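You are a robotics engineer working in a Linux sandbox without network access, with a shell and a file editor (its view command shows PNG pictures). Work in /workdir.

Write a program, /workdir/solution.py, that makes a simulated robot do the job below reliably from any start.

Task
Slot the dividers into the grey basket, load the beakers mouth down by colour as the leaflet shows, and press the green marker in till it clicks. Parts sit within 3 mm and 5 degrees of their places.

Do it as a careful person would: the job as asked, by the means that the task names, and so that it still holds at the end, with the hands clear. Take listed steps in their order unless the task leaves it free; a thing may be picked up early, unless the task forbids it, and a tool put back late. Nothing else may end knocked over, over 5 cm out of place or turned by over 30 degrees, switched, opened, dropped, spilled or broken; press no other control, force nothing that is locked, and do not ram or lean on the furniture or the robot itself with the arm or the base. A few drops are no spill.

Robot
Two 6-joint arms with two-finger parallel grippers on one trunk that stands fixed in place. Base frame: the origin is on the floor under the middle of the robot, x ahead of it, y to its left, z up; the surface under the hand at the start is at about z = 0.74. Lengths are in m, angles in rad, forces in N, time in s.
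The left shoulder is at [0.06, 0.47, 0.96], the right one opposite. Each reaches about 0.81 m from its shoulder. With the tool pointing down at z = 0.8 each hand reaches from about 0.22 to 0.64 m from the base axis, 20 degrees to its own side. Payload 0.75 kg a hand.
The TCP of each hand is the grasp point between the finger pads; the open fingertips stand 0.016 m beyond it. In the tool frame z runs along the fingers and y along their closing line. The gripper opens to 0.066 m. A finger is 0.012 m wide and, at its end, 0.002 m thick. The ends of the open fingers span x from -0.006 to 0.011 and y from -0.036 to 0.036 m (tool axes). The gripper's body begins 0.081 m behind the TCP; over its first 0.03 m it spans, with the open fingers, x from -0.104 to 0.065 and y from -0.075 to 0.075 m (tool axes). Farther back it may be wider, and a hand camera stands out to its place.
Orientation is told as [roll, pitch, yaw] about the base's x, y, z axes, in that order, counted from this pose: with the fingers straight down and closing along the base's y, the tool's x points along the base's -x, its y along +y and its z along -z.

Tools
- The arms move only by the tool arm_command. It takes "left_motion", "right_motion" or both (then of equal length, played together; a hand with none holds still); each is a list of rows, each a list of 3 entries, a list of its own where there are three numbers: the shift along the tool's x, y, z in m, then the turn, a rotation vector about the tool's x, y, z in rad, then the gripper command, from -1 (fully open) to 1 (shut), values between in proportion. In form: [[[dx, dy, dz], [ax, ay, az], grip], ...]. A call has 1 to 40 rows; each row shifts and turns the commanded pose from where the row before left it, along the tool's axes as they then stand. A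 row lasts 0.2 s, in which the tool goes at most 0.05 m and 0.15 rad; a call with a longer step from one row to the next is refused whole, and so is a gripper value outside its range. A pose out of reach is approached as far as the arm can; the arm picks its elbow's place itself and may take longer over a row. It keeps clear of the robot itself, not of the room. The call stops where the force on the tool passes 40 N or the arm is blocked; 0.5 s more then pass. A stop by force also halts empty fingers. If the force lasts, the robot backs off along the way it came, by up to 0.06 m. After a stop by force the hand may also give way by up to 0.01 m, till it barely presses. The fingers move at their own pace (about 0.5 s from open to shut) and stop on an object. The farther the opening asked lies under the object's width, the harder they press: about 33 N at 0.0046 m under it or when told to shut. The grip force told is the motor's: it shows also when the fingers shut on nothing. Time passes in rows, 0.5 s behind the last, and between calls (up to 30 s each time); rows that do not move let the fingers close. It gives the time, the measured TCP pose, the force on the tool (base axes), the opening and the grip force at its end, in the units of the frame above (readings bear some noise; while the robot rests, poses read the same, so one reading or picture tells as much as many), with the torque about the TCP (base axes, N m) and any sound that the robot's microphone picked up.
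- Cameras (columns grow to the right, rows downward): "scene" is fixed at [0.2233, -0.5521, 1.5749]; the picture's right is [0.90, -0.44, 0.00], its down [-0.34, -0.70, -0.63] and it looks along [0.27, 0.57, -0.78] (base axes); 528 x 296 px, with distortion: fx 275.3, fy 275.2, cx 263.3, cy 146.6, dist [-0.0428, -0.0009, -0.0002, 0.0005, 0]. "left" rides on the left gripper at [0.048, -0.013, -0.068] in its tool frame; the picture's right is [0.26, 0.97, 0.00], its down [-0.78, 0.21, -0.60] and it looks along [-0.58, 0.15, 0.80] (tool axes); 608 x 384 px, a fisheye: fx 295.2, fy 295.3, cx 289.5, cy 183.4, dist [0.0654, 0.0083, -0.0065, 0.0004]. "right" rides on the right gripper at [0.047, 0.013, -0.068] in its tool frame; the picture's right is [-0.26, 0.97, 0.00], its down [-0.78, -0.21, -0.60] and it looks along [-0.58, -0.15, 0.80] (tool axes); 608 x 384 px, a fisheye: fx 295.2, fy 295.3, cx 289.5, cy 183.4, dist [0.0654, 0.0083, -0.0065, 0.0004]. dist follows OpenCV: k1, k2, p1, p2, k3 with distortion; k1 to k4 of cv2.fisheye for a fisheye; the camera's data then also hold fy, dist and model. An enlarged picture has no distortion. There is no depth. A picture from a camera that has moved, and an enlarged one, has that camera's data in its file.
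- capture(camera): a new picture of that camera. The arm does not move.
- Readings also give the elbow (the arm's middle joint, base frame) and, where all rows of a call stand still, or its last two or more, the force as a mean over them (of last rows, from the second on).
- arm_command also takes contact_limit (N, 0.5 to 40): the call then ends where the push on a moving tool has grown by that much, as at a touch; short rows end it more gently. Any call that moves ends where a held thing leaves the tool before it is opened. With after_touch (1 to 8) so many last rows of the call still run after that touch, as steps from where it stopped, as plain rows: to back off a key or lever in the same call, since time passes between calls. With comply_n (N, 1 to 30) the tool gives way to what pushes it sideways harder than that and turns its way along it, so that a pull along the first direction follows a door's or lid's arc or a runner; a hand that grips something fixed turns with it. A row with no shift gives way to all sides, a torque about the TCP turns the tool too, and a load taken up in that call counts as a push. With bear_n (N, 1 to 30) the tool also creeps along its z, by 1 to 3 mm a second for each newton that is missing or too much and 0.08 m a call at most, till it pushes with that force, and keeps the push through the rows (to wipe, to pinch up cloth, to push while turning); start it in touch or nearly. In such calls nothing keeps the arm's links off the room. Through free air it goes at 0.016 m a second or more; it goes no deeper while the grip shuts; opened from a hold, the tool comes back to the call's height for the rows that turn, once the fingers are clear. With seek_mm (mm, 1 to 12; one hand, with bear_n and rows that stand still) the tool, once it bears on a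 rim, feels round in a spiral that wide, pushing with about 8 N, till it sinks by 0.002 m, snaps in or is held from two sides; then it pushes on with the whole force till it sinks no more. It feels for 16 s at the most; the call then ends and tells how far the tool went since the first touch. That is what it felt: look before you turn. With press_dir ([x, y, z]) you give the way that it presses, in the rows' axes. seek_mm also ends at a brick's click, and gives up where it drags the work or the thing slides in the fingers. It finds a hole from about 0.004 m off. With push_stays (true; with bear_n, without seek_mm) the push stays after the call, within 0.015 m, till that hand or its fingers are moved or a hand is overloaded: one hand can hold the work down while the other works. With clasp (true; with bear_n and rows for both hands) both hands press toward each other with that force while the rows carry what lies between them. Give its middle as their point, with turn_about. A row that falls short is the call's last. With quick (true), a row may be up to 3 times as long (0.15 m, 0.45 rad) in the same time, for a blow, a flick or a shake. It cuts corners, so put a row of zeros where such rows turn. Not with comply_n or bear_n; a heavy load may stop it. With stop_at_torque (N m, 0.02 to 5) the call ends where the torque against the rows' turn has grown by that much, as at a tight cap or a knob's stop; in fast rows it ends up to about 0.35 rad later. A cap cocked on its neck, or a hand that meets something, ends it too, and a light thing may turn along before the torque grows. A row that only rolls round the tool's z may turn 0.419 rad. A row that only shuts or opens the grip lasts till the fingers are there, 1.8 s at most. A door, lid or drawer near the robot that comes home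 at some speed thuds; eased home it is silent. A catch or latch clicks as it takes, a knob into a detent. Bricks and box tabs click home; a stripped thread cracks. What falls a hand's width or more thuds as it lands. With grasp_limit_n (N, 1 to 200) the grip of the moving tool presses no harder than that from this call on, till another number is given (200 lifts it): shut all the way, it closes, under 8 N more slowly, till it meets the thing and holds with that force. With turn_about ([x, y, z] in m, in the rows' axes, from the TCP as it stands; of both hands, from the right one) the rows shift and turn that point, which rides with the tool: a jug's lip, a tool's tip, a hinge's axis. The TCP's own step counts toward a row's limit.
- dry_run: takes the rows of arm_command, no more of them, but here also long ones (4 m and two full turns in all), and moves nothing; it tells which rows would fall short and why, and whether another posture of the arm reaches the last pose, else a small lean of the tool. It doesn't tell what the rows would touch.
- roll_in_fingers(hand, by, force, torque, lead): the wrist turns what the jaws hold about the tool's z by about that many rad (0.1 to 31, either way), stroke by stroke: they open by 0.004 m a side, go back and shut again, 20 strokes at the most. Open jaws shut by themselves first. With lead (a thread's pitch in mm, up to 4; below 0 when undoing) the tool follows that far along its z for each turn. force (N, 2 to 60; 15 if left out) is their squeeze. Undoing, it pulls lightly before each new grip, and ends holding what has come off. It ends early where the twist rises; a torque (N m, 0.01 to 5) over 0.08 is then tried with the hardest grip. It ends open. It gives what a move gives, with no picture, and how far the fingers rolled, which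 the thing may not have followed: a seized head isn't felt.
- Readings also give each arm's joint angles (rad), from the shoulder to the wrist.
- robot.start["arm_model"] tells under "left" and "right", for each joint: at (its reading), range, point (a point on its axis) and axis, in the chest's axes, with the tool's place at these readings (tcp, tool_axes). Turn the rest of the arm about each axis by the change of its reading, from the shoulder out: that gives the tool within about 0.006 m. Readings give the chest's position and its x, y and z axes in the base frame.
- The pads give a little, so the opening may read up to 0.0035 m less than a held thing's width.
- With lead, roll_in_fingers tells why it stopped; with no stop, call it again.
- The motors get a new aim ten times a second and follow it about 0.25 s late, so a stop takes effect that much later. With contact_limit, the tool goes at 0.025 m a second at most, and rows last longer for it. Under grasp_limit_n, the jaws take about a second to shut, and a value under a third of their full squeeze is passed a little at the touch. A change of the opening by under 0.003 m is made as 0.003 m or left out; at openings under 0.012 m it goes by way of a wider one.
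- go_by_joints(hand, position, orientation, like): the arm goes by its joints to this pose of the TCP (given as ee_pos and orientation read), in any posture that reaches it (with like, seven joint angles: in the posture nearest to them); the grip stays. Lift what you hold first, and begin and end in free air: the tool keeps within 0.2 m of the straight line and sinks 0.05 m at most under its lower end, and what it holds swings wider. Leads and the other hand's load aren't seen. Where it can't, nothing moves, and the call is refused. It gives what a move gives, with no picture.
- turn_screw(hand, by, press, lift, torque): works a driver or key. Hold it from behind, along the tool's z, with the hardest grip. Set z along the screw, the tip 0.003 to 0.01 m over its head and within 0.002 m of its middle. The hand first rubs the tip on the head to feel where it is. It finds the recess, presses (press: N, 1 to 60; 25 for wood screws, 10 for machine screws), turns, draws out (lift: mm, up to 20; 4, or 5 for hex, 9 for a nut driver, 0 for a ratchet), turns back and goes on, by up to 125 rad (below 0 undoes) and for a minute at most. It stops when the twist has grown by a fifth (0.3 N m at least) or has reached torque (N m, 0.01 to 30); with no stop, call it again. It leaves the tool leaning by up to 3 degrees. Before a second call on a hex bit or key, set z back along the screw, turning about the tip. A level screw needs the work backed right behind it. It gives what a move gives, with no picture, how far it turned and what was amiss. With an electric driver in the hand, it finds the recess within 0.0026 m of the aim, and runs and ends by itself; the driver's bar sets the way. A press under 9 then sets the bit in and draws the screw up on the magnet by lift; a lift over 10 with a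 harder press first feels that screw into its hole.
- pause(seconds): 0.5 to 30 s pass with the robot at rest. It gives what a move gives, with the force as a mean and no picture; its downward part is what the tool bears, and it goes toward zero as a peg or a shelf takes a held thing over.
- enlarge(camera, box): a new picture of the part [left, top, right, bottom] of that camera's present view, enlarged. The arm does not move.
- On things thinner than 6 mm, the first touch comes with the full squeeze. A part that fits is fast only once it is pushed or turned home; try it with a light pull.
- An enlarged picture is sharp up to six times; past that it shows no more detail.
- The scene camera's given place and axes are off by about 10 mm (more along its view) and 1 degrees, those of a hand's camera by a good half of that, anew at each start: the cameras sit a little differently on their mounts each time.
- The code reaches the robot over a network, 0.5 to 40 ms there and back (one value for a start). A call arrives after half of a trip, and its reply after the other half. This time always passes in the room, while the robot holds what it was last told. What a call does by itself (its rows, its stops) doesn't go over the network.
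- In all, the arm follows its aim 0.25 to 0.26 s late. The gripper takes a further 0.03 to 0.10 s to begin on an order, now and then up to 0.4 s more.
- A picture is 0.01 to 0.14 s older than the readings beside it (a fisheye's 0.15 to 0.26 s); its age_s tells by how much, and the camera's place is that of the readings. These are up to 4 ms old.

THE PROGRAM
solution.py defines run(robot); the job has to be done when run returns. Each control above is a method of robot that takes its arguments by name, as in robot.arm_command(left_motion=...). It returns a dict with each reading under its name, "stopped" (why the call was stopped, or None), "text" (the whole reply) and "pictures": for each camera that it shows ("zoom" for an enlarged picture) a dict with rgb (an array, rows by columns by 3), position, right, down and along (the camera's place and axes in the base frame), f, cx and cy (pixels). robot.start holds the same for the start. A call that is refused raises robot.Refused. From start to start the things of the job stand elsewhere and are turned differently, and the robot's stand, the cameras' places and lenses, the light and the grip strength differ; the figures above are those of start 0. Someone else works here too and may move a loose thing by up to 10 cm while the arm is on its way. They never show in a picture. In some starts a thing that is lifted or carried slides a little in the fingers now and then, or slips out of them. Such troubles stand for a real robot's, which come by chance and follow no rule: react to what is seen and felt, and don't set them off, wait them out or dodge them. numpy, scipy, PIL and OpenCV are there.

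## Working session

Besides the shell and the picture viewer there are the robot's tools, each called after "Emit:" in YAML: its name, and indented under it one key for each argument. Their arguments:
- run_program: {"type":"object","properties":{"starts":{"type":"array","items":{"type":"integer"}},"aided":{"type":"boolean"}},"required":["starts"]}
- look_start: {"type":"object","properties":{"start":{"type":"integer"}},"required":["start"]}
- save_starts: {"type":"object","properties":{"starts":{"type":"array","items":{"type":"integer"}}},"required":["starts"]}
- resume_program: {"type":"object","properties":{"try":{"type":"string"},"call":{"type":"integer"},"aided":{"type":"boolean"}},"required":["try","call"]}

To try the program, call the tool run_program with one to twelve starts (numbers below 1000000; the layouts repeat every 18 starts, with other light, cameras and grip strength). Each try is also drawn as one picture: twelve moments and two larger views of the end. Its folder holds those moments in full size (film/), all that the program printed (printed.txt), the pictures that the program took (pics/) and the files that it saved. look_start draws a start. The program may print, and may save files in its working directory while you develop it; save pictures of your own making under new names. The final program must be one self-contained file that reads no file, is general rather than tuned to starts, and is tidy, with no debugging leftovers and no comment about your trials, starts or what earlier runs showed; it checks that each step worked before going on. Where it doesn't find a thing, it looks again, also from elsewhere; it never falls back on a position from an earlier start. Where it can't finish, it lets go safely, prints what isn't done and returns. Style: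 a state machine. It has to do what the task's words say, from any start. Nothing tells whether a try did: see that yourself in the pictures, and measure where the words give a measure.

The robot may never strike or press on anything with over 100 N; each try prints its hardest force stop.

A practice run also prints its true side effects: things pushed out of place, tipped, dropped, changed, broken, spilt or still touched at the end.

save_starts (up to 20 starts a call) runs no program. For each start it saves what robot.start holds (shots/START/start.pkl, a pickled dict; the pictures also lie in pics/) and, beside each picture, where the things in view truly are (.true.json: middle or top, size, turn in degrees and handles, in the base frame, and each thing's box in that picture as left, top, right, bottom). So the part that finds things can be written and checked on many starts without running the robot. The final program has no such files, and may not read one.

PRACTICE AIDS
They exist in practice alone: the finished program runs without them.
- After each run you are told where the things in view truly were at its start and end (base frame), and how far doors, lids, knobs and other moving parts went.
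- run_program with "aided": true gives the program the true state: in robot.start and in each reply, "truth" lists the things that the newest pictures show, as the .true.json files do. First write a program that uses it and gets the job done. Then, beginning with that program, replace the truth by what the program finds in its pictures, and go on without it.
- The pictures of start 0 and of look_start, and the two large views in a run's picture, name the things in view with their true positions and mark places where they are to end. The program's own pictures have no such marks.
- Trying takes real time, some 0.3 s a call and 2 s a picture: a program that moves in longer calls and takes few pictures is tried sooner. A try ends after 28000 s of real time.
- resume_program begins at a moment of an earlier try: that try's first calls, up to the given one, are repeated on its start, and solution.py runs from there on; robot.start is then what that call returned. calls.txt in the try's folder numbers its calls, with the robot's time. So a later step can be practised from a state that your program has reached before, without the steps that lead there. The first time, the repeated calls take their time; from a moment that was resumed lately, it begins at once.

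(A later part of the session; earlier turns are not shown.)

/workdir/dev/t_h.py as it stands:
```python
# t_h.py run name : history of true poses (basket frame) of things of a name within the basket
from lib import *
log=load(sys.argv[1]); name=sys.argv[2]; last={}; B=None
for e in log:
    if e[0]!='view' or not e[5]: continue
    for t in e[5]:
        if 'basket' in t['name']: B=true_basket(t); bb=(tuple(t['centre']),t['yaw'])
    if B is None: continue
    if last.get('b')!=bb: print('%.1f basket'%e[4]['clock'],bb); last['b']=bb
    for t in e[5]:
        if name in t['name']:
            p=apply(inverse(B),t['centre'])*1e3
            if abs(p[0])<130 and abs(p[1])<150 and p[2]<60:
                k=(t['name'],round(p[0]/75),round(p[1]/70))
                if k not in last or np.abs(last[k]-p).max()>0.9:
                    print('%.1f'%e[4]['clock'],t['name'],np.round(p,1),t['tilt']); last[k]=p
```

Emit:
run_program:
  starts: [114,183,177,78,79,81,82,83,85,86,88,90]
  aided: true

```text
start 114: the program ran to its end; ended at 1518 s after 1093 calls; force stops 0; side effects: none; picture: runs/033_start114/film.png
truly, at the start (base frame, m): grey beaker basket middle [0.513, 0.161, 0.766], turned -156.0 degrees; long black divider middle [0.417, 0.459, 0.768], turned -83.0 degrees; short white divider middle [0.469, 0.465, 0.768], turned 97.0 degrees; long black divider middle [0.52, 0.472, 0.768], turned -83.0 degrees; short white divider middle [0.572, 0.478, 0.768], turned 97.0 degrees; blue beaker middle [0.308, -0.052, 0.784], turned 74.0 degrees; blue beaker middle [0.5, -0.154, 0.784], turned 83.0 degrees; blue beaker middle [0.563, -0.278, 0.784], turned 107.0 degrees; yellow beaker middle [0.369, -0.16, 0.784], turned 77.0 degrees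; yellow beaker middle [0.466, -0.257, 0.784], turned 104.0 degrees; yellow beaker middle [0.563, -0.062, 0.784], turned 67.0 degrees; red beaker middle [0.383, -0.264, 0.784], turned 80.0 degrees; red beaker middle [0.474, -0.048, 0.784], turned 86.0 degrees; red beaker middle [0.605, -0.175, 0.784], turned 102.0 degrees; green marker middle [0.297, 0.299, 0.756], turned -85.0 degrees; marker block middle [0.297, 0.299, 0.747], turned -85.0 degrees
truly, at the end (base frame, m): grey beaker basket middle [0.513, 0.161, 0.766], turned -156.0 degrees; long black divider middle [0.504, 0.181, 0.768], turned 24.0 degrees; short white divider middle [0.484, 0.134, 0.768], turned 113.0 degrees; long black divider middle [0.532, 0.117, 0.768], turned 24.0 degrees; short white divider middle [0.552, 0.165, 0.768], turned 114.0 degrees; blue beaker middle [0.614, 0.115, 0.79], turned 121.0 degrees; blue beaker middle [0.545, 0.084, 0.79], turned 118.0 degrees; blue beaker middle [0.477, 0.055, 0.79], turned 126.0 degrees; yellow beaker middle [0.587, 0.178, 0.79], turned 122.0 degrees; yellow beaker middle [0.517, 0.149, 0.79], turned 162.0 degrees; yellow beaker middle [0.449, 0.119, 0.79], turned 113.0 degrees; red beaker middle [0.421, 0.182, 0.79], turned 126.0 degrees; red beaker middle [0.559, 0.242, 0.79], turned 139.0 degrees; red beaker middle [0.49, 0.212, 0.79], turned -116.0 degrees; green marker middle [0.468, 0.262, 0.795], turned -95.0 degrees; divider stand middle [0.492, 0.468, 0.75], turned -83.0 degrees
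set: the red beaker has left the right hand

start 183: the program ran to its end; ended at 1452 s after 1053 calls; force stops 0; side effects: none; picture: runs/033_start183/film.png
truly, at the start (base frame, m): grey beaker basket middle [0.482, 0.007, 0.766], turned 54.0 degrees; long black divider middle [0.454, 0.299, 0.768], turned -72.0 degrees; short white divider middle [0.503, 0.315, 0.768], turned 108.0 degrees; long black divider middle [0.553, 0.331, 0.768], turned -72.0 degrees; short white divider middle [0.602, 0.347, 0.768], turned 108.0 degrees; blue beaker middle [0.394, -0.22, 0.784], turned 100.0 degrees; blue beaker middle [0.499, -0.283, 0.784], turned 103.0 degrees; blue beaker middle [0.566, -0.375, 0.784], turned 103.0 degrees; yellow beaker middle [0.367, -0.303, 0.784], turned 89.0 degrees; yellow beaker middle [0.483, -0.415, 0.784], turned 86.0 degrees; yellow beaker middle [0.605, -0.206, 0.784], turned 94.0 degrees; red beaker middle [0.341, -0.426, 0.784], turned 78.0 degrees; red beaker middle [0.481, -0.205, 0.784], turned 90.0 degrees; red beaker middle [0.593, -0.291, 0.784], turned 95.0 degrees; green marker middle [0.295, 0.247, 0.756], turned -102.0 degrees; marker block middle [0.295, 0.247, 0.747], turned -102.0 degrees
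truly, at the end (base frame, m): grey beaker basket middle [0.485, 0.047, 0.766], turned 67.0 degrees; long black divider middle [0.505, 0.039, 0.768], turned 68.0 degrees; short white divider middle [0.487, 0.087, 0.768], turned 157.0 degrees; long black divider middle [0.44, 0.066, 0.768], turned -113.0 degrees; short white divider middle [0.458, 0.017, 0.768], turned 158.0 degrees; blue beaker middle [0.38, 0.01, 0.79], turned 133.0 degrees; blue beaker middle [0.436, 0.149, 0.79], turned 159.0 degrees; blue beaker middle [0.409, 0.08, 0.79], turned 158.0 degrees; yellow beaker middle [0.444, -0.018, 0.79], turned 77.0 degrees; yellow beaker middle [0.502, 0.122, 0.79], turned 108.0 degrees; yellow beaker middle [0.473, 0.053, 0.79], turned 126.0 degrees; red beaker middle [0.567, 0.094, 0.79], turned 156.0 degrees; red beaker middle [0.509, -0.043, 0.79], turned 78.0 degrees; red beaker middle [0.537, 0.025, 0.79], turned 152.0 degrees; green marker middle [0.586, 0.005, 0.795], turned -160.0 degrees; black filter handle middle [0.35, 0.65, 0.765], turned -90.0 degrees

start 177: the program ran to its end; ended at 1153 s after 783 calls; force stops 0; side effects: none; picture: runs/033_start177/film.png
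truly, at the start (base frame, m): grey beaker basket middle [0.532, 0.062, 0.766], turned 22.0 degrees; long black divider middle [0.521, 0.358, 0.768], turned -89.0 degrees; short white divider middle [0.573, 0.359, 0.768], turned 91.0 degrees; long black divider middle [0.625, 0.359, 0.768], turned -89.0 degrees; short white divider middle [0.677, 0.36, 0.768], turned 91.0 degrees; blue beaker middle [0.407, -0.158, 0.784], turned 61.0 degrees; blue beaker middle [0.501, -0.249, 0.784], turned 93.0 degrees; blue beaker middle [0.653, -0.324, 0.784], turned 86.0 degrees; yellow beaker middle [0.41, -0.261, 0.784], turned 85.0 degrees; yellow beaker middle [0.549, -0.355, 0.784], turned 83.0 degrees; yellow beaker middle [0.647, -0.173, 0.784], turned 92.0 degrees; red beaker middle [0.449, -0.381, 0.784], turned 65.0 degrees; red beaker middle [0.505, -0.153, 0.784], turned 82.0 degrees; red beaker middle [0.631, -0.247, 0.784], turned 90.0 degrees; green marker middle [0.373, 0.268, 0.756], turned -109.0 degrees; marker block middle [0.373, 0.268, 0.747], turned -109.0 degrees
truly, at the end (base frame, m): grey beaker basket middle [0.498, 0.079, 0.766], turned 22.0 degrees; long black divider middle [0.506, 0.058, 0.768], turned -158.0 degrees; short white divider middle [0.57, 0.358, 0.768], turned 91.0 degrees; long black divider middle [0.542, 0.177, 0.794], turned -23.0 degrees; short white divider middle [0.674, 0.36, 0.768], turned 91.0 degrees; blue beaker middle [0.407, -0.158, 0.784], turned 61.0 degrees; blue beaker middle [0.501, -0.249, 0.784], turned 93.0 degrees; blue beaker middle [0.653, -0.324, 0.784], turned 86.0 degrees; yellow beaker middle [0.41, -0.261, 0.784], turned 85.0 degrees; yellow beaker middle [0.549, -0.355, 0.784], turned 83.0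 degrees; yellow beaker middle [0.647, -0.173, 0.784], turned 92.0 degrees; red beaker middle [0.449, -0.381, 0.784], turned 65.0 degrees; red beaker middle [0.505, -0.153, 0.784], turned 82.0 degrees; red beaker middle [0.631, -0.247, 0.784], turned 90.0 degrees; green marker middle [0.373, 0.268, 0.756], turned -109.0 degrees; marker block middle [0.373, 0.268, 0.747], turned -109.0 degrees
slot: the black divider has left the left hand
slot: the divider does not go into its grooves
not done: a black divider is not in its place
not done: a white divider is not in its place
not done: a white divider is not in its place
not done: a blue beaker is not in its place
not done: a blue beaker is not in its place
not done: a blue beaker is not in its place
not done: a yellow beaker is not in its place
not done: a yellow beaker is not in its place
not done: a yellow beaker is not in its place
not done: a red beaker is not in its place
not done: a red beaker is not in its place
not done: a red beaker is not in its place
not done: a green marker is not in its place

start 78: the program ran to its end; ended at 1451 s after 1078 calls; force stops 0; side effects: none; picture: runs/033_start78/film.png
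truly, at the start (base frame, m): grey beaker basket middle [0.513, 0.161, 0.766], turned -156.0 degrees; long black divider middle [0.417, 0.459, 0.768], turned -83.0 degrees; short white divider middle [0.469, 0.465, 0.768], turned 97.0 degrees; long black divider middle [0.52, 0.472, 0.768], turned -83.0 degrees; short white divider middle [0.572, 0.478, 0.768], turned 97.0 degrees; blue beaker middle [0.308, -0.052, 0.784], turned 74.0 degrees; blue beaker middle [0.499, -0.154, 0.784], turned 83.0 degrees; blue beaker middle [0.563, -0.278, 0.784], turned 107.0 degrees; yellow beaker middle [0.369, -0.16, 0.784], turned 77.0 degrees; yellow beaker middle [0.466, -0.258, 0.784], turned 104.0 degrees; yellow beaker middle [0.563, -0.062, 0.784], turned 67.0 degrees; red beaker middle [0.382, -0.264, 0.784], turned 80.0 degrees; red beaker middle [0.474, -0.048, 0.784], turned 86.0 degrees; red beaker middle [0.605, -0.175, 0.784], turned 102.0 degrees; green marker middle [0.298, 0.299, 0.756], turned -85.0 degrees; marker block middle [0.298, 0.299, 0.747], turned -85.0 degrees
truly, at the end (base frame, m): grey beaker basket middle [0.514, 0.159, 0.766], turned -156.0 degrees; long black divider middle [0.506, 0.18, 0.768], turned 24.0 degrees; short white divider middle [0.486, 0.132, 0.768], turned 114.0 degrees; long black divider middle [0.534, 0.116, 0.768], turned 24.0 degrees; short white divider middle [0.554, 0.163, 0.768], turned 114.0 degrees; blue beaker middle [0.616, 0.114, 0.79], turned 117.0 degrees; blue beaker middle [0.479, 0.055, 0.79], turned 92.0 degrees; blue beaker middle [0.548, 0.086, 0.79], turned 152.0 degrees; yellow beaker middle [0.588, 0.177, 0.79], turned 122.0 degrees; yellow beaker middle [0.518, 0.148, 0.79], turned 160.0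 degrees; yellow beaker middle [0.45, 0.117, 0.79], turned 125.0 degrees; red beaker middle [0.423, 0.182, 0.79], turned 116.0 degrees; red beaker middle [0.561, 0.242, 0.79], turned 141.0 degrees; red beaker middle [0.491, 0.212, 0.79], turned 149.0 degrees; green marker middle [0.47, 0.26, 0.795], turned -100.0 degrees; divider stand middle [0.493, 0.468, 0.75], turned -83.0 degrees

start 79: the program ran to its end; ended at 1611 s after 1205 calls; force stops 0; side effects: none; picture: runs/033_start79/film.png
truly, at the start (base frame, m): grey beaker basket middle [0.524, 0.048, 0.766], turned -110.0 degrees; long black divider middle [0.426, 0.365, 0.768], turned -105.0 degrees; short white divider middle [0.477, 0.351, 0.768], turned 75.0 degrees; long black divider middle [0.527, 0.337, 0.768], turned -105.0 degrees; short white divider middle [0.577, 0.324, 0.768], turned 75.0 degrees; blue beaker middle [0.315, -0.143, 0.784], turned 112.0 degrees; blue beaker middle [0.466, -0.25, 0.784], turned 86.0 degrees; blue beaker middle [0.678, -0.263, 0.784], turned 76.0 degrees; yellow beaker middle [0.355, -0.234, 0.784], turned 86.0 degrees; yellow beaker middle [0.467, -0.371, 0.784], turned 74.0 degrees; yellow beaker middle [0.591, -0.165, 0.784], turned 77.0 degrees; red beaker middle [0.335, -0.36, 0.784], turned 100.0 degrees; red beaker middle [0.458, -0.161, 0.784], turned 104.0 degrees; red beaker middle [0.569, -0.297, 0.784], turned 79.0 degrees; green marker middle [0.321, 0.321, 0.756], turned -92.0 degrees; marker block middle [0.321, 0.321, 0.747], turned -92.0 degrees
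truly, at the end (base frame, m): grey beaker basket middle [0.468, 0.107, 0.766], turned -113.0 degrees; long black divider middle [0.448, 0.116, 0.768], turned -113.0 degrees; short white divider middle [0.465, 0.068, 0.768], turned 157.0 degrees; long black divider middle [0.512, 0.088, 0.768], turned -113.0 degrees; short white divider middle [0.495, 0.137, 0.768], turned 157.0 degrees; blue beaker middle [0.545, 0.075, 0.79], turned 156.0 degrees; blue beaker middle [0.574, 0.142, 0.79], turned 141.0 degrees; blue beaker middle [0.515, 0.005, 0.79], turned 97.0 degrees; yellow beaker middle [0.48, 0.101, 0.79], turned 107.0 degrees; yellow beaker middle [0.509, 0.171, 0.79], turned 152.0 degrees; yellow beaker middle [0.451, 0.032, 0.79], turned 76.0 degrees; red beaker middle [0.415, 0.13, 0.79], turned 132.0 degrees; red beaker middle [0.444, 0.199, 0.79], turned 159.0 degrees; red beaker middle [0.388, 0.061, 0.79], turned 89.0 degrees; green marker middle [0.367, 0.151, 0.795], turned -104.0 degrees; marker block middle [0.321, 0.32, 0.747], turned -92.0 degrees
pick: the left hand has missed the basket

start 81: the program ran to its end; ended at 1370 s after 1013 calls; force stops 0; side effects: none; picture: runs/033_start81/film.png
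truly, at the start (base frame, m): grey beaker basket middle [0.529, 0.044, 0.766], turned 161.0 degrees; long black divider middle [0.546, 0.354, 0.768], turned -82.0 degrees; short white divider middle [0.597, 0.361, 0.768], turned 98.0 degrees; long black divider middle [0.648, 0.369, 0.768], turned -82.0 degrees; short white divider middle [0.7, 0.376, 0.768], turned 98.0 degrees; blue beaker middle [0.362, -0.162, 0.784], turned 106.0 degrees; blue beaker middle [0.525, -0.247, 0.784], turned 119.0 degrees; blue beaker middle [0.693, -0.323, 0.784], turned 87.0 degrees; yellow beaker middle [0.403, -0.246, 0.784], turned 83.0 degrees; yellow beaker middle [0.551, -0.364, 0.784], turned 106.0 degrees; yellow beaker middle [0.627, -0.173, 0.784], turned 93.0 degrees; red beaker middle [0.429, -0.389, 0.784], turned 97.0 degrees; red beaker middle [0.531, -0.155, 0.784], turned 90.0 degrees; red beaker middle [0.749, -0.197, 0.784], turned 93.0 degrees; green marker middle [0.442, 0.291, 0.756], turned -111.0 degrees; marker block middle [0.442, 0.291, 0.747], turned -111.0 degrees
truly, at the end (base frame, m): grey beaker basket middle [0.496, 0.073, 0.766], turned 178.0 degrees; long black divider middle [0.497, 0.096, 0.768], turned -2.0 degrees; short white divider middle [0.458, 0.061, 0.768], turned 88.0 degrees; long black divider middle [0.494, 0.026, 0.768], turned -2.0 degrees; short white divider middle [0.533, 0.059, 0.768], turned 88.0 degrees; blue beaker middle [0.418, -0.007, 0.79], turned 115.0 degrees; blue beaker middle [0.493, -0.009, 0.79], turned 145.0 degrees; blue beaker middle [0.568, -0.012, 0.79], turned 118.0 degrees; yellow beaker middle [0.571, 0.058, 0.79], turned 135.0 degrees; yellow beaker middle [0.42, 0.064, 0.79], turned 160.0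 degrees; yellow beaker middle [0.495, 0.061, 0.79], turned 136.0 degrees; red beaker middle [0.499, 0.131, 0.79], turned 161.0 degrees; red beaker middle [0.422, 0.132, 0.79], turned 78.0 degrees; red beaker middle [0.573, 0.128, 0.79], turned 30.0 degrees; green marker middle [0.5, 0.183, 0.795], turned -158.0 degrees; marker block middle [0.442, 0.291, 0.747], turned -111.0 degrees

start 82: the program ran to its end; ended at 1405 s after 1015 calls; force stops 0; side effects: none; picture: runs/033_start82/film.png
truly, at the start (base frame, m): grey beaker basket middle [0.537, 0.049, 0.766], turned -74.0 degrees; long black divider middle [0.443, 0.436, 0.768], turned -126.0 degrees; short white divider middle [0.485, 0.405, 0.768], turned 54.0 degrees; long black divider middle [0.527, 0.375, 0.768], turned -126.0 degrees; short white divider middle [0.569, 0.345, 0.768], turned 54.0 degrees; blue beaker middle [0.322, -0.097, 0.784], turned 84.0 degrees; blue beaker middle [0.474, -0.258, 0.784], turned 82.0 degrees; blue beaker middle [0.657, -0.353, 0.784], turned 116.0 degrees; yellow beaker middle [0.336, -0.255, 0.784], turned 66.0 degrees; yellow beaker middle [0.562, -0.342, 0.784], turned 72.0 degrees; yellow beaker middle [0.594, -0.172, 0.784], turned 90.0 degrees; red beaker middle [0.42, -0.357, 0.784], turned 114.0 degrees; red beaker middle [0.462, -0.16, 0.784], turned 92.0 degrees; red beaker middle [0.682, -0.232, 0.784], turned 63.0 degrees; green marker middle [0.313, 0.279, 0.756], turned -76.0 degrees; marker block middle [0.313, 0.279, 0.747], turned -76.0 degrees
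truly, at the end (base frame, m): grey beaker basket middle [0.5, 0.055, 0.766], turned -96.0 degrees; long black divider middle [0.478, 0.058, 0.768], turned 84.0 degrees; short white divider middle [0.517, 0.091, 0.768], turned -7.0 degrees; long black divider middle [0.547, 0.049, 0.768], turned 84.0 degrees; short white divider middle [0.508, 0.016, 0.768], turned -6.0 degrees; blue beaker middle [0.582, 0.045, 0.79], turned 135.0 degrees; blue beaker middle [0.59, 0.12, 0.79], turned 143.0 degrees; blue beaker middle [0.574, -0.029, 0.79], turned 143.0 degrees; yellow beaker middle [0.521, 0.128, 0.79], turned 115.0 degrees; yellow beaker middle [0.504, -0.021, 0.79], turned 111.0 degrees; yellow beaker middle [0.512, 0.054, 0.79], turned 117.0 degrees; red beaker middle [0.452, 0.135, 0.79], turned 151.0 degrees; red beaker middle [0.436, -0.013, 0.79], turned 96.0 degrees; red beaker middle [0.443, 0.062, 0.79], turned 102.0 degrees; green marker middle [0.39, 0.068, 0.795], turned -71.0 degrees; divider stand middle [0.506, 0.39, 0.75], turned -126.0 degrees

start 83: the program ran to its end; ended at 1541 s after 1192 calls; force stops 0; side effects: none; picture: runs/033_start83/film.png
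truly, at the start (base frame, m): grey beaker basket middle [0.508, -0.013, 0.766], turned -100.0 degrees; long black divider middle [0.443, 0.275, 0.768], turned -75.0 degrees; short white divider middle [0.493, 0.288, 0.768], turned 105.0 degrees; long black divider middle [0.544, 0.301, 0.768], turned -75.0 degrees; short white divider middle [0.594, 0.314, 0.768], turned 105.0 degrees; blue beaker middle [0.32, -0.224, 0.784], turned 70.0 degrees; blue beaker middle [0.458, -0.33, 0.784], turned 92.0 degrees; blue beaker middle [0.68, -0.45, 0.784], turned 111.0 degrees; yellow beaker middle [0.316, -0.342, 0.784], turned 120.0 degrees; yellow beaker middle [0.469, -0.433, 0.784], turned 97.0 degrees; yellow beaker middle [0.611, -0.244, 0.784], turned 64.0 degrees; red beaker middle [0.33, -0.431, 0.784], turned 87.0 degrees; red beaker middle [0.485, -0.218, 0.784], turned 89.0 degrees; red beaker middle [0.621, -0.347, 0.784], turned 87.0 degrees; green marker middle [0.323, 0.199, 0.756], turned -61.0 degrees; marker block middle [0.323, 0.199, 0.747], turned -61.0 degrees
truly, at the end (base frame, m): grey beaker basket middle [0.485, 0.015, 0.766], turned -111.0 degrees; long black divider middle [0.464, 0.023, 0.768], turned -111.0 degrees; short white divider middle [0.511, 0.044, 0.768], turned 159.0 degrees; long black divider middle [0.53, -0.003, 0.768], turned -111.0 degrees; short white divider middle [0.483, -0.025, 0.768], turned 159.0 degrees; blue beaker middle [0.59, 0.054, 0.79], turned 117.0 degrees; blue beaker middle [0.535, -0.085, 0.79], turned 105.0 degrees; blue beaker middle [0.56, -0.015, 0.79], turned 157.0 degrees; yellow beaker middle [0.523, 0.08, 0.79], turned 179.0 degrees; yellow beaker middle [0.47, -0.059, 0.79], turned 121.0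 degrees; yellow beaker middle [0.497, 0.009, 0.79], turned 77.0 degrees; red beaker middle [0.46, 0.105, 0.79], turned 155.0 degrees; red beaker middle [0.405, -0.035, 0.79], turned 70.0 degrees; red beaker middle [0.432, 0.034, 0.79], turned 111.0 degrees; green marker middle [0.382, 0.055, 0.795], turned -69.0 degrees; steel baffle middle [0.515, 0.531, 0.749], turned -90.0 degrees

start 85: the program ran to its end; ended at 1558 s after 1131 calls; force stops 0; side effects: none; picture: runs/033_start85/film.png
truly, at the start (base frame, m): grey beaker basket middle [0.517, 0.223, 0.766], turned -91.0 degrees; long black divider middle [0.398, 0.499, 0.768], turned -89.0 degrees; short white divider middle [0.45, 0.5, 0.768], turned 91.0 degrees; long black divider middle [0.502, 0.501, 0.768], turned -89.0 degrees; short white divider middle [0.554, 0.502, 0.768], turned 91.0 degrees; blue beaker middle [0.4, 0.041, 0.784], turned 104.0 degrees; blue beaker middle [0.474, -0.108, 0.784], turned 79.0 degrees; blue beaker middle [0.594, -0.229, 0.784], turned 101.0 degrees; yellow beaker middle [0.362, -0.101, 0.784], turned 72.0 degrees; yellow beaker middle [0.467, -0.192, 0.784], turned 81.0 degrees; yellow beaker middle [0.574, 0.003, 0.784], turned 111.0 degrees; red beaker middle [0.352, -0.218, 0.784], turned 98.0 degrees; red beaker middle [0.482, -0.023, 0.784], turned 84.0 degrees; red beaker middle [0.617, -0.094, 0.784], turned 85.0 degrees; green marker middle [0.295, 0.349, 0.756], turned -101.0 degrees; marker block middle [0.295, 0.349, 0.747], turned -101.0 degrees
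truly, at the end (base frame, m): grey beaker basket middle [0.519, 0.222, 0.766], turned -91.0 degrees; long black divider middle [0.497, 0.222, 0.768], turned 89.0 degrees; short white divider middle [0.532, 0.184, 0.768], turned -1.0 degrees; long black divider middle [0.567, 0.221, 0.768], turned 89.0 degrees; short white divider middle [0.533, 0.258, 0.768], turned -1.0 degrees; blue beaker middle [0.602, 0.145, 0.79], turned 115.0 degrees; blue beaker middle [0.605, 0.294, 0.79], turned 124.0 degrees; blue beaker middle [0.602, 0.219, 0.79], turned 169.0 degrees; yellow beaker middle [0.532, 0.221, 0.79], turned 91.0 degrees; yellow beaker middle [0.533, 0.296, 0.79], turned 143.0 degrees; yellow beaker middle [0.53, 0.146, 0.79], turned 132.0 degrees; red beaker middle [0.463, 0.222, 0.79], turned 130.0 degrees; red beaker middle [0.46, 0.148, 0.79], turned 84.0 degrees; red beaker middle [0.464, 0.298, 0.79], turned 125.0 degrees; green marker middle [0.409, 0.225, 0.795], turned -113.0 degrees; divider stand middle [0.476, 0.5, 0.75], turned -89.0 degrees

start 86: the program ran to its end; ended at 1474 s after 1083 calls; force stops 0; side effects: none; picture: runs/033_start86/film.png
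truly, at the start (base frame, m): grey beaker basket middle [0.504, -0.025, 0.766], turned -76.0 degrees; long black divider middle [0.424, 0.298, 0.768], turned -108.0 degrees; short white divider middle [0.474, 0.282, 0.768], turned 72.0 degrees; long black divider middle [0.523, 0.267, 0.768], turned -108.0 degrees; short white divider middle [0.573, 0.251, 0.768], turned 72.0 degrees; blue beaker middle [0.315, -0.222, 0.784], turned 85.0 degrees; blue beaker middle [0.491, -0.332, 0.784], turned 91.0 degrees; blue beaker middle [0.636, -0.464, 0.784], turned 98.0 degrees; yellow beaker middle [0.378, -0.308, 0.784], turned 84.0 degrees; yellow beaker middle [0.493, -0.427, 0.784], turned 57.0 degrees; yellow beaker middle [0.576, -0.263, 0.784], turned 77.0 degrees; red beaker middle [0.361, -0.466, 0.784], turned 120.0 degrees; red beaker middle [0.491, -0.242, 0.784], turned 104.0 degrees; red beaker middle [0.656, -0.298, 0.784], turned 91.0 degrees; green marker middle [0.296, 0.084, 0.756], turned -97.0 degrees; marker block middle [0.296, 0.084, 0.747], turned -97.0 degrees
truly, at the end (base frame, m): grey beaker basket middle [0.492, -0.007, 0.766], turned -93.0 degrees; long black divider middle [0.47, -0.006, 0.768], turned -93.0 degrees; short white divider middle [0.506, 0.03, 0.768], turned 177.0 degrees; long black divider middle [0.54, -0.009, 0.768], turned -93.0 degrees; short white divider middle [0.503, -0.046, 0.768], turned 177.0 degrees; blue beaker middle [0.578, 0.064, 0.79], turned 115.0 degrees; blue beaker middle [0.571, -0.086, 0.79], turned -128.0 degrees; blue beaker middle [0.574, -0.011, 0.79], turned 140.0 degrees; yellow beaker middle [0.501, -0.083, 0.79], turned 102.0 degrees; yellow beaker middle [0.509, 0.068, 0.79], turned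 123.0 degrees; yellow beaker middle [0.505, -0.007, 0.79], turned 109.0 degrees; red beaker middle [0.431, -0.079, 0.79], turned 158.0 degrees; red beaker middle [0.435, -0.003, 0.79], turned 133.0 degrees; red beaker middle [0.439, 0.072, 0.79], turned 144.0 degrees; green marker middle [0.382, -0.001, 0.795], turned -66.0 degrees; black filter handle middle [0.35, 0.6, 0.765], turned -90.0 degrees
set: the blue beaker has left the right hand

start 88: the program ran to its end; ended at 1310 s after 980 calls; force stops 0; side effects: none; picture: runs/033_start88/film.png
truly, at the start (base frame, m): grey beaker basket middle [0.467, 0.033, 0.766], turned -88.0 degrees; long black divider middle [0.45, 0.316, 0.768], turned -83.0 degrees; short white divider middle [0.502, 0.322, 0.768], turned 97.0 degrees; long black divider middle [0.554, 0.329, 0.768], turned -83.0 degrees; short white divider middle [0.605, 0.335, 0.768], turned 97.0 degrees; blue beaker middle [0.287, -0.149, 0.784], turned 112.0 degrees; blue beaker middle [0.414, -0.287, 0.784], turned 96.0 degrees; blue beaker middle [0.627, -0.371, 0.784], turned 81.0 degrees; yellow beaker middle [0.33, -0.282, 0.784], turned 76.0 degrees; yellow beaker middle [0.5, -0.421, 0.784], turned 113.0 degrees; yellow beaker middle [0.527, -0.148, 0.784], turned 79.0 degrees; red beaker middle [0.325, -0.388, 0.784], turned 122.0 degrees; red beaker middle [0.399, -0.19, 0.784], turned 86.0 degrees; red beaker middle [0.501, -0.266, 0.784], turned 91.0 degrees; green marker middle [0.336, 0.219, 0.756], turned -116.0 degrees; marker block middle [0.336, 0.219, 0.747], turned -116.0 degrees
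truly, at the end (base frame, m): grey beaker basket middle [0.457, 0.043, 0.766], turned -89.0 degrees; long black divider middle [0.435, 0.043, 0.768], turned -89.0 degrees; short white divider middle [0.469, 0.081, 0.768], turned -179.0 degrees; long black divider middle [0.505, 0.044, 0.768], turned -89.0 degrees; short white divider middle [0.471, 0.006, 0.768], turned -179.0 degrees; blue beaker middle [0.539, 0.046, 0.79], turned 112.0 degrees; blue beaker middle [0.537, 0.12, 0.79], turned 164.0 degrees; blue beaker middle [0.542, -0.031, 0.79], turned 119.0 degrees; yellow beaker middle [0.468, 0.119, 0.79], turned 133.0 degrees; yellow beaker middle [0.471, -0.031, 0.79], turned 148.0 degrees; yellow beaker middle [0.471, 0.044, 0.79], turned 114.0 degrees; red beaker middle [0.401, -0.032, 0.79], turned 156.0 degrees; red beaker middle [0.4, 0.042, 0.79], turned 108.0 degrees; red beaker middle [0.4, 0.118, 0.79], turned -178.0 degrees; green marker middle [0.347, 0.042, 0.795], turned -93.0 degrees; steel baffle middle [0.465, 0.581, 0.749], turned -90.0 degrees

start 90: the program ran to its end; ended at 1380 s after 1036 calls; force stops 0; side effects: none; picture: runs/033_start90/film.png
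truly, at the start (base frame, m): grey beaker basket middle [0.461, 0.056, 0.766], turned -72.0 degrees; long black divider middle [0.462, 0.364, 0.768], turned -78.0 degrees; short white divider middle [0.512, 0.375, 0.768], turned 102.0 degrees; long black divider middle [0.563, 0.387, 0.768], turned -78.0 degrees; short white divider middle [0.614, 0.398, 0.768], turned 102.0 degrees; blue beaker middle [0.329, -0.161, 0.784], turned 108.0 degrees; blue beaker middle [0.449, -0.258, 0.784], turned 92.0 degrees; blue beaker middle [0.608, -0.335, 0.784], turned 83.0 degrees; yellow beaker middle [0.31, -0.247, 0.784], turned 84.0 degrees; yellow beaker middle [0.465, -0.342, 0.784], turned 103.0 degrees; yellow beaker middle [0.584, -0.146, 0.784], turned 106.0 degrees; red beaker middle [0.322, -0.337, 0.784], turned 83.0 degrees; red beaker middle [0.418, -0.144, 0.784], turned 76.0 degrees; red beaker middle [0.576, -0.235, 0.784], turned 90.0 degrees; green marker middle [0.349, 0.337, 0.756], turned -118.0 degrees; marker block middle [0.349, 0.337, 0.747], turned -118.0 degrees
truly, at the end (base frame, m): grey beaker basket middle [0.462, 0.054, 0.766], turned -71.0 degrees; long black divider middle [0.441, 0.047, 0.768], turned -71.0 degrees; short white divider middle [0.487, 0.022, 0.768], turned 19.0 degrees; long black divider middle [0.507, 0.069, 0.768], turned -71.0 degrees; short white divider middle [0.462, 0.094, 0.768], turned -161.0 degrees; blue beaker middle [0.542, 0.081, 0.79], turned 126.0 degrees; blue beaker middle [0.517, 0.151, 0.79], turned 144.0 degrees; blue beaker middle [0.565, 0.01, 0.79], turned 90.0 degrees; yellow beaker middle [0.45, 0.131, 0.79], turned 137.0 degrees; yellow beaker middle [0.498, -0.013, 0.79], turned 132.0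 degrees; yellow beaker middle [0.475, 0.058, 0.79], turned 125.0 degrees; red beaker middle [0.43, -0.036, 0.79], turned 113.0 degrees; red beaker middle [0.385, 0.107, 0.79], turned 95.0 degrees; red beaker middle [0.408, 0.036, 0.79], turned 131.0 degrees; green marker middle [0.358, 0.018, 0.795], turned -101.0 degrees; marker block middle [0.347, 0.338, 0.747], turned -118.0 degrees
```

```bash
cd /workdir && python3 dev/sum.py 033 | cut -c1-220; grep -n -v "settle" runs/033_start177/say.txt | sed -n '/SLOT/,$p' | cut -c1-170 | head -120
```

```text
033_start114  SC@131 KL6=0.0 KL-3=0.0 WL3=0.0 WL0=0.0 ~bR3 (478 gone blue) ~bR3 bL14=1.4 bL23=0.5 bR26=0.1 ~yR0 yL0=0.7 ~yR0 yL9=1.3 ~yR20 yL0=0.7 ~rR14 <1022 red beaker has left right hand> SC@1033 ~rR-60 ~rR-52 rL6=1.1

033_start177  SC@134 BL0 KL11 (224 thud ) <224 black divider has left left hand> SC@231 SC@295 SC@368 SC@445 KL0 <710 divider does not go into its groov>x6=0.0 SC@831 SC@908 SC@984 SC@1063 FI@1147 1153.0 TRUTH ? 0.6 ?*12

033_start183  SC@126 BR0 KL-17=0.0 KL0=0.0 WL9=0.0 WL0=0.0 BL0 ^bR3=2.3! bL0=0.9 bR3=1.2 bR20=1.5 ^yR3=0.5! yL0=0.9 yR3=0.3 yR23=1.2 ~rR0 rL11=1.4 rR9=1.8 rR26=4.2! rL6=0.5 IN@1260 ML14=0.0 IN@1422 FI@1447 1452.4 TRUTH 0

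033_start78  SC@133 KL6=0.0 KL-3=0.0 WL3=0.0 WL0=0.0 ~bR3 bL14=1.6 bL23=0.3 bR26=2.1 ~yR0 yL0=1.1 ~yR0 yL9=1.6 ~yR20 yL0=1.0 ~rR0 rL0=0.3 ~rR11 rL0=0.9 rL23=1.5 IN@1320 ML0=0.0 IN@1426 FI@1446 1450.8 TRUTH 1.0 1.3 1.0 0.

033_start79  SC@131 BL0 <197 left hand has missed basket> KL3=0.0 KL-3=0.0 WL0x2=0.0 WL0x2=0.0 ~bR0 bL11=1.5 bR23=2.1! bL23=3.6! bL23=1.3 bL23=0.6 ~yR0 yL3=0.4 ~yR0 yL3=1.4 yR17=0.8 ~rR0 rL3=1.9 ~rR0 rL3=1.5 rR14=1.4 IN@

033_start81  SC@123 BL0 KL17=0.0 KL0x2=0.0 WL20=0.0 WL0=0.0 bR29=1.0 bR17=3.7! bR17=0.3 bR6=0.8 ~yR0 (723 gone yellow) ~yR0 yL26=0.8 yR32=1.4 yR20=0.8 ~rR0 rL26=1.2 ~rR49 rL26=1.2 rR34=0.9 IN@1216 ML0=0.0 IN@1336 FI@1365

033_start82  SC@128 BL0 KL20=0.0 KL3=0.0 WL20=0.0 WL3=0.0 BL0 ~bR0 bL17=0.0 bL29=1.1 bR26=1.3 ~yR0 yL3 (834 gone yellow) yR14=0.1 yR32=1.1 yL20=0.4 ~rR0 rL0=1.2 rR6=1.4 rR26=0.8 IN@1238 ML0=0.0 IN@1367 FI@1400 1404.6 TRU

033_start83  SC@122 BR0 BL0 KL29=0.0 BR0 KL6x3=0.0 WL20=0.0 WL11x2=0.0 ~bR0 bL26=1.2 bR29=2.5! bR32=1.4 bR14=0.9 ~yR0 yL9=1.5 yR23=1.2 yR6=1.0 ~rR0 (1149 gone red) ~rR0 rL0=0.6 rR17=0.9 rR0=0.8 IN@1381 ML0=0.0 IN@1506 FI

033_start85  SC@151 KL-3=0.0 KL-3=0.0 WL-3=0.0 WL0x2=0.0 ~bR6 (572 gone blue) SC@572 ~bR17 bL6=1.2 ~bR0 bL0=1.5 bL14=1.8 ~yR0 yL0=1.1 yL32=0.7 yL17=1.4 ~rR0 rL0=1.2 ~rR26 rL0=0.7 rL20=0.9 IN@1395 ML0=0.0 IN@1522 FI@1553 

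033_start86  SC@122 BL0 KL20=0.0 KL3=0.0 WL20=0.0 WL3=0.0 ^bR0=0.6! bL14=0.5 bR29=1.1 bR14 (667 gone blue) bR14 <686 blue beaker has left right hand> SC@697 ~bR88 ~bR-52 bR14=1.1 ^yR9=1.2! yL0=1.2 yR17=1.1 yR3=0.5 rR9=1.

033_start88  SC@134 BR0 KL14=0.0 KL0=0.0 WL14=0.0 WL0x2=0.0 ~bR0 bL9=1.4 bR20 (650 gone blue) bR20=1.4 bL23=0.8 ~yR0 yL0=0.8 yR9=0.4 yR23=1.8 rR0=0.8 rR11=0.1 rR29=1.7 IN@1170 ML0=0.0 IN@1279 FI@1305 1310.1 TRUTH 0.2 0.4

033_start90  SC@136 KL6=0.0 KL0=0.0 WL-14=0.0 WL0=0.0 ~bR0 bL0=1.3 bR32 (580 gone blue) bR32=2.2! bL29=1.5 bL29=1.7 ~yR0 yL0=1.8 yR17=0.5 yR26=1.4 rR3=1.5 rR11=2.3! rL0=0.6 rR11=2.3! rL0=0.2 IN@1230 ML0=0.0 IN@1358 FI@13

70: 218.1 SLOT
71: 224.9   [left_ heard: thud | stopped in row 16 (left hand): the held thing left the tool; the commanded pose is now the measured one]
72: 224.9 TROUBLE the black divider has left the left hand
73: 224.9 RECOVER
74: 231.4   basket left 0.77 885 [-0.29 -0.57 -0.14  0.35  1.74 -2.4 ]
75: 231.4 CHOOSE
76: 231.4 SCAN
77: 234.9 stand 0.88
78: 241.4 read stand 0.91 ['black', 'white', 'white']
79: 247.7 read stand 0.96 ['black', 'white', 'white']
80: 255.9 read stand 0.97 ['black', 'white', 'white']
81: 295.4 CHOOSE
82: 295.4 SCAN
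83: 302.5 stand 0.99
84: 309.8 read stand 0.93 ['black', 'white', 'white']
85: 316.4 read stand 0.97 ['black', 'white', 'white']
86: 324.6 read stand 0.97 ['black', 'white', 'white']
87: 368.1 CHOOSE
88: 368.1 SCAN
89: 377.0 stand 0.00
90: 382.4 stand 0.00
91: 387.8 stand 0.00
92: 393.3 stand 0.81
93: 400.2 read stand 0.96 ['black', 'white', 'white']
94: 406.7 read stand 0.98 ['black', 'white', 'white']
95: 415.1 read stand 0.97 ['black', 'white', 'white']
96: 445.1 CHOOSE
97: 445.1 SCAN
98: 452.8 stand 0.96
99: 460.1 read stand 0.93 ['black', 'white', 'white']
100: 467.1 read stand 0.94 ['black', 'white', 'white']
101: 475.6 read stand 0.97 ['black', 'white', 'white']
102: 486.6   sight red beaker 0.00 0 [0.38 0.71] [-2.16 -2.45  0.    0.    0.    0.01] False
103: 523.3 CHOOSE
104: 523.3 move left black divider from [513.77 360.64 746.  ] to [477.45 124.77 746.  ] final tilt 0.00
105: 523.3 PICK
106: 536.9   stand 0.93 37 [ 0.06  0.08  0.07  0.29  0.11 -1.03]
109: 548.7   gap 2.9 [-0.66  0.28 -0.53 -1.62  1.38  1.02]
110: 550.2 SLOT
111: 567.6   basket left 0.78 428 [ 0.62  0.05 -0.18  3.42 -1.05  1.38]
112: 568.8   basket right 0.71 786 [-1.09  0.19  0.01  3.87  0.11 -2.06]
113: 570.0   basket right 0.85 1100 [-1.29  0.37  0.49  6.67  2.59 -0.19] closer
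114: 570.0   held right 0.55 141 [0.21 0.15 0.92 2.42 1.87 0.24]
115: 570.0   feet [-110.03    0.75  103.29  108.97    0.42  102.26]
117: 574.8   basket left 0.84 366 [-0.3   0.17 -0.01  1.76 -1.72 -0.06]
118: 576.0   basket right 0.85 952 [-0.91  0.3   0.47  6.2   1.81 -0.25]
119: 576.0   held right 0.65 293 [ 0.48  1.07 -1.54  4.83  7.68  1.63]
120: 576.0   feet [-108.91    0.33   53.13  110.09    0.32   52.21]
122: 586.9   in [ -1.13   2.16 -33.03   6.83   9.1    2.37]
123: 587.9   basket right 0.85 896 [-0.37 -0.17  0.65  7.09  2.    4.24]
124: 587.9   held right 0.57 258 [  -0.38   -0.36    0.35   -5.82 -244.22   -0.36]
125: 587.9   feet [-97.76  -2.44   7.36 114.42  -2.43  61.58]
126: 591.5   basket right 0.83 970 [-0.5  -0.18  0.65  6.86  2.45  3.44]
127: 591.5   held right 0.53 246 [ 0.46  1.07  1.17  2.2  -0.26  0.53]
128: 591.5   feet [-98.86  -0.05  35.74 113.61  -0.3   88.82]
129: 611.1   tipped back 25.658699987600954
130: 612.1   basket right 0.73 659 [-0.39 -0.43 -0.44  3.79 -1.04  1.78]
131: 612.1   held right 0.52 167 [ 0.49  0.33  1.05  2.16 -8.69  0.6 ]
132: 612.1   feet [-134.06   -0.06   61.47   84.94    0.18   61.6 ]
134: 616.0   basket left 0.83 370 [ 0.34 -0.4  -0.11  0.85 -1.46  3.61]
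135: 617.1   basket right 0.87 940 [-0.53  0.1   0.58  6.55  1.24 -0.57]
136: 617.1   held right 0.60 283 [-0.53  0.14 -2.27  0.66 -4.18  0.87]
137: 617.1   feet [-109.81   -0.23   49.98  109.19   -1.06   51.33]
139: 627.1   in [ -2.51   1.59 -33.98   4.54   8.12   0.57]
140: 628.1   basket right 0.88 924 [-0.96  0.11  0.56  6.15  2.85  0.51]
141: 628.1   held right 0.57 255 [  -0.04    0.59    0.16   -0.76 -222.34    1.74]
142: 628.1   feet [-97.25  -2.52  10.27 116.07  -2.29  59.81]
143: 631.8   basket right 0.86 997 [-0.9   0.1   0.5   6.08  2.26  1.39]
144: 631.8   held right 0.66 285 [ 0.33  1.12  1.16  8.93 -9.73  0.09]
145: 631.8   feet [-99.     0.03  35.72 114.46   0.67  84.67]
146: 648.8   tipped back 25.844418628427125
147: 649.8   basket right 0.72 656 [-0.49 -0.25 -0.38  2.87 -0.94 -2.38]
148: 651.0   basket right 0.87 1016 [-0.78  0.09  0.24  5.75  1.91 -0.15] closer
149: 651.0   held right 0.51 165 [  0.03   0.35   0.31   1.79 -10.63  -0.04]
150: 651.0   feet [-134.2     1.14   64.02   84.8     1.68   65.51]
152: 656.8   basket left 0.84 375 [ 0.08  0.05 -0.33  1.85 -1.46 -0.15]
153: 658.0   basket right 0.87 950 [-1.13  0.49  0.53  7.52  1.73  1.06]
154: 658.0   held right 0.70 306 [  0.     0.84  -0.07  17.11 -10.19  -0.46]
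155: 658.0   feet [-109.04   -0.91   51.89  109.95   -0.6    53.76]
157: 669.8   in [ -1.06   1.75 -33.16   6.56   7.13   3.67]
158: 670.9   basket right 0.88 927 [-0.47 -0.23  0.75  7.33  2.32  4.91]
159: 670.9   held right 0.60 263 [  -0.59    0.9     0.82   11.86 -210.34    0.98]
160: 670.9   feet [-99.95  -1.83  11.47 114.03  -2.22  58.09]
161: 674.5   basket right 0.86 1000 [-0.59 -0.2   0.81  7.4   2.37  4.88]
162: 674.5   held right 0.67 287 [ 0.08  1.27 -0.16 11.89 -8.36 -0.4 ]
163: 674.5   feet [-99.2   -0.13  37.12 114.64   0.97  84.41]
164: 689.6   tipped back 25.475549883969606
165: 690.6   basket right 0.75 670 [-0.17 -0.67 -0.21  4.33 -0.98  2.95]
166: 690.6   held right 0.48 154 [ -0.52   0.11   1.33   2.43 -29.74   0.35]
167: 690.6   feet [-133.63    0.56   63.38   85.3     0.8    69.04]
169: 695.1   basket left 0.86 370 [ 0.35 -0.58 -0.32  1.32 -0.47  4.51]
170: 696.3   basket right 0.89 972 [-0.88  0.26  0.48  7.22  1.83  0.91]
171: 696.3   held right 0.66 299 [ 0.34  0.79 -1.18 -0.84 -8.9   2.2 ]
172: 696.3   feet [-109.05    1.37   50.44  109.94    0.82   52.76]
174: 706.3   in [ -2.88   3.04 -47.04  11.58  12.15  -2.37]
175: 707.3   basket right 0.90 946 [-0.96  0.11  0.41  7.01  2.6   0.97]
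176: 707.3   held right 0.63 293 [  0.1    0.61   0.17  -1.33 -12.74   0.6 ]
177: 707.3   feet [-107.41   -4.19   45.07  111.54   -3.61   49.36]
178: 710.4   basket right 0.86 979 [-1.18  0.19  0.54  7.01  2.08  0.62]
179: 710.4   held right 0.65 280 [ 0.29  0.72  0.94  9.63 -7.33 -0.59]
180: 710.4   feet [-108.58   -0.69   60.76  110.38   -0.39   64.89]
181: 710.4 TROUBLE the divider does not go into its grooves
182: 710.4 RECOVER
183: 725.1   basket right 0.78 1037 [ 0.1  -0.43  0.06  3.8   0.59  1.44]
184: 725.1 CHOOSE
185: 725.1 SLOT
186: 746.6   basket left 0.79 431 [ 1.19 -0.11  0.52  0.89 -4.88 -2.73]
187: 747.8   basket right 0.87 940 [-1.58  0.23  0.36  5.53  2.23  1.58]
188: 747.8   held right 0.62 335 [-1.   -0.87 -0.64 -7.61 -4.47  2.2 ]
189: 747.8   feet [-113.24    3.4   126.77  101.89    4.17   85.83]
190: 757.8   tipped back 19.119726185300724
191: 758.9   basket right 0.90 767 [-1.1   1.04  0.43  6.49  1.04  0.73]
192: 758.9   held right 0.63 338 [ -0.8   -0.33  -0.03  -4.42 147.08   1.28]
193: 758.9   feet [-89.17   0.24  84.28 127.46   0.22  52.16]
195: 765.0   basket left 0.78 365 [-0.28 -0.42  0.09 -0.14 -2.61 -3.89]
196: 766.2   basket right 0.92 722 [-0.86  0.92  0.77  5.99  2.05  5.25]
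197: 766.2   held right 0.72 416 [ 1.28 -0.81 -0.24  0.88  1.94  0.55]
198: 766.2   feet [-108.22   -1.5    53.66  110.78   -1.48   51.77]
200: 779.4   in [ -1.41   2.41 -44.09  21.26  19.64   0.24]
201: 780.4   basket right 0.94 639 [-2.68  5.23  0.79  7.51  3.39  3.03]
```

```bash
cd /workdir && grep -n -v "settle" runs/033_start79/say.txt | grep -n -B12 -A22 "missed the basket" | cut -c1-190; cd dev; python3 t_h.py 033_start79 basket | head -30
```

```text
52-52: 162.1 read stand 0.95 ['white', 'black', 'black', 'white']
53-53: 168.7   socket 0.04 5 [ 0.23  0.16 11.5 ]
54-54: 172.4   socket 0.02 1 [0.05 0.02 0.83]
55-55: 176.1   socket 0.00 0 [ 0.  0. -0.]
56-56: 180.2   socket 0.00 0 [ 0. -0. -0.]
57-57: 180.2   sight green marker 0.65 80 [1. 1.] [ 0.39 -1.11  0.    0.    0.    0.  ] True
58-58: 180.2 found green marker [324.1  317.18 754.  ]
59-59: 180.2 CHOOSE
60-60: 180.2 move left basket from [534.75  41.91 740.  ] to [505.05  71.61 740.  ]  tilt 0.00
61-61: 180.2 PICK
62-62: 188.4   basket left 0.96 377 [ 0.04  1.39  0.23  2.81 -0.03  1.95]
63-65: 197.4   gap 0.0 [ 0.12  0.06  0.07 -4.09 -0.39  2.27]
64:66: 197.4 TROUBLE the left hand has missed the basket
65-67: 197.4 RECOVER
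66-68: 206.2   basket left 0.14 160 [-3.1   1.82  0.07 -0.57 -0.8  -3.4 ]
67-69: 207.4   basket left 0.17 220 [-2.95 -3.18 -0.95  0.31 -1.65  2.33] closer
68-70: 210.4 hunt basket 0.92 845 ['0.31 390', '0.54 715', '0.92 845', '0.92 845', '0.51 301', '0.66 550', '0.50 718', '0.54 714', '0.31 276', '0.29 417']
69-71: 210.4   basket left 0.92 845 [ 0.   -0.01  0.05  0.95  0.4  -0.1 ]
70-72: 210.4   sight blue beaker 0.49 18 [1. 1.] [ 12.11 -12.29   0.     0.     0.     0.  ] False
71-73: 210.4 CHOOSE
72-74: 210.4 move left black divider from [527.56 335.32 746.  ] to [507.47  90.34 746.  ] final tilt 0.05
73-75: 210.4 PICK
74-76: 220.4   stand 0.86 12 [-0.32  2.4  -0.03  0.1  -0.08  3.93]
75-79: 229.6   gap 2.9 [ 0.2   0.38  0.08  2.42 -2.15 -0.7 ]
76-80: 231.1 SLOT
77-81: 244.9   basket left 0.95 416 [-1.03 -0.24  0.11  1.56  1.48  0.8 ]
78-82: 246.1   basket right 0.94 1237 [-0.21 -0.54  1.75 -2.94  3.27 -0.1 ]
79-83: 246.1   held right 0.63 293 [-0.09 -0.11  2.15  0.42 -4.55  1.54]
80-84: 246.1   feet [-112.03    0.44  113.89  106.96    0.24  112.84]
81-86: 251.5   basket left 0.99 267 [-0.27  0.43  0.28  0.15  3.18  1.06]
82-87: 252.7   basket right 0.93 1094 [-0.24 -1.    1.79 -2.74  4.37 -0.46]
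83-88: 252.7   held right 0.67 296 [-0.53  0.22 -1.11  2.99 -1.43 -0.5 ]
84-89: 252.7   feet [-110.44    1.25   49.76  108.56    1.12   49.93]
85-91: 263.6   in [  1.6   -1.48 -32.71  -0.62  -0.87  -0.6 ]
86-92: 264.6   basket right 0.94 1023 [-0.12 -2.42  1.73 -3.46  3.96  1.2 ]
9.7 basket ((0.524, 0.048, 0.766), -110.0)
9.7 grey beaker basket [  0. -13.  26.] 0
206.2 basket ((0.465, 0.112, 0.766), -114.0)
264.6 basket ((0.464, 0.112, 0.766), -114.0)
273.6 basket ((0.465, 0.112, 0.766), -114.0)
280.2 basket ((0.464, 0.112, 0.766), -114.0)
343.0 basket ((0.465, 0.11, 0.766), -114.0)
410.2 basket ((0.468, 0.108, 0.766), -113.0)
413.6 basket ((0.467, 0.109, 0.766), -114.0)
451.6 basket ((0.468, 0.107, 0.766), -113.0)
551.6 basket ((0.47, 0.107, 0.766), -114.0)
560.5 basket ((0.469, 0.107, 0.766), -114.0)
566.7 basket ((0.468, 0.107, 0.766), -113.0)
1550.8 basket ((0.469, 0.107, 0.766), -113.0)
1587.0 basket ((0.468, 0.107, 0.766), -113.0)
```

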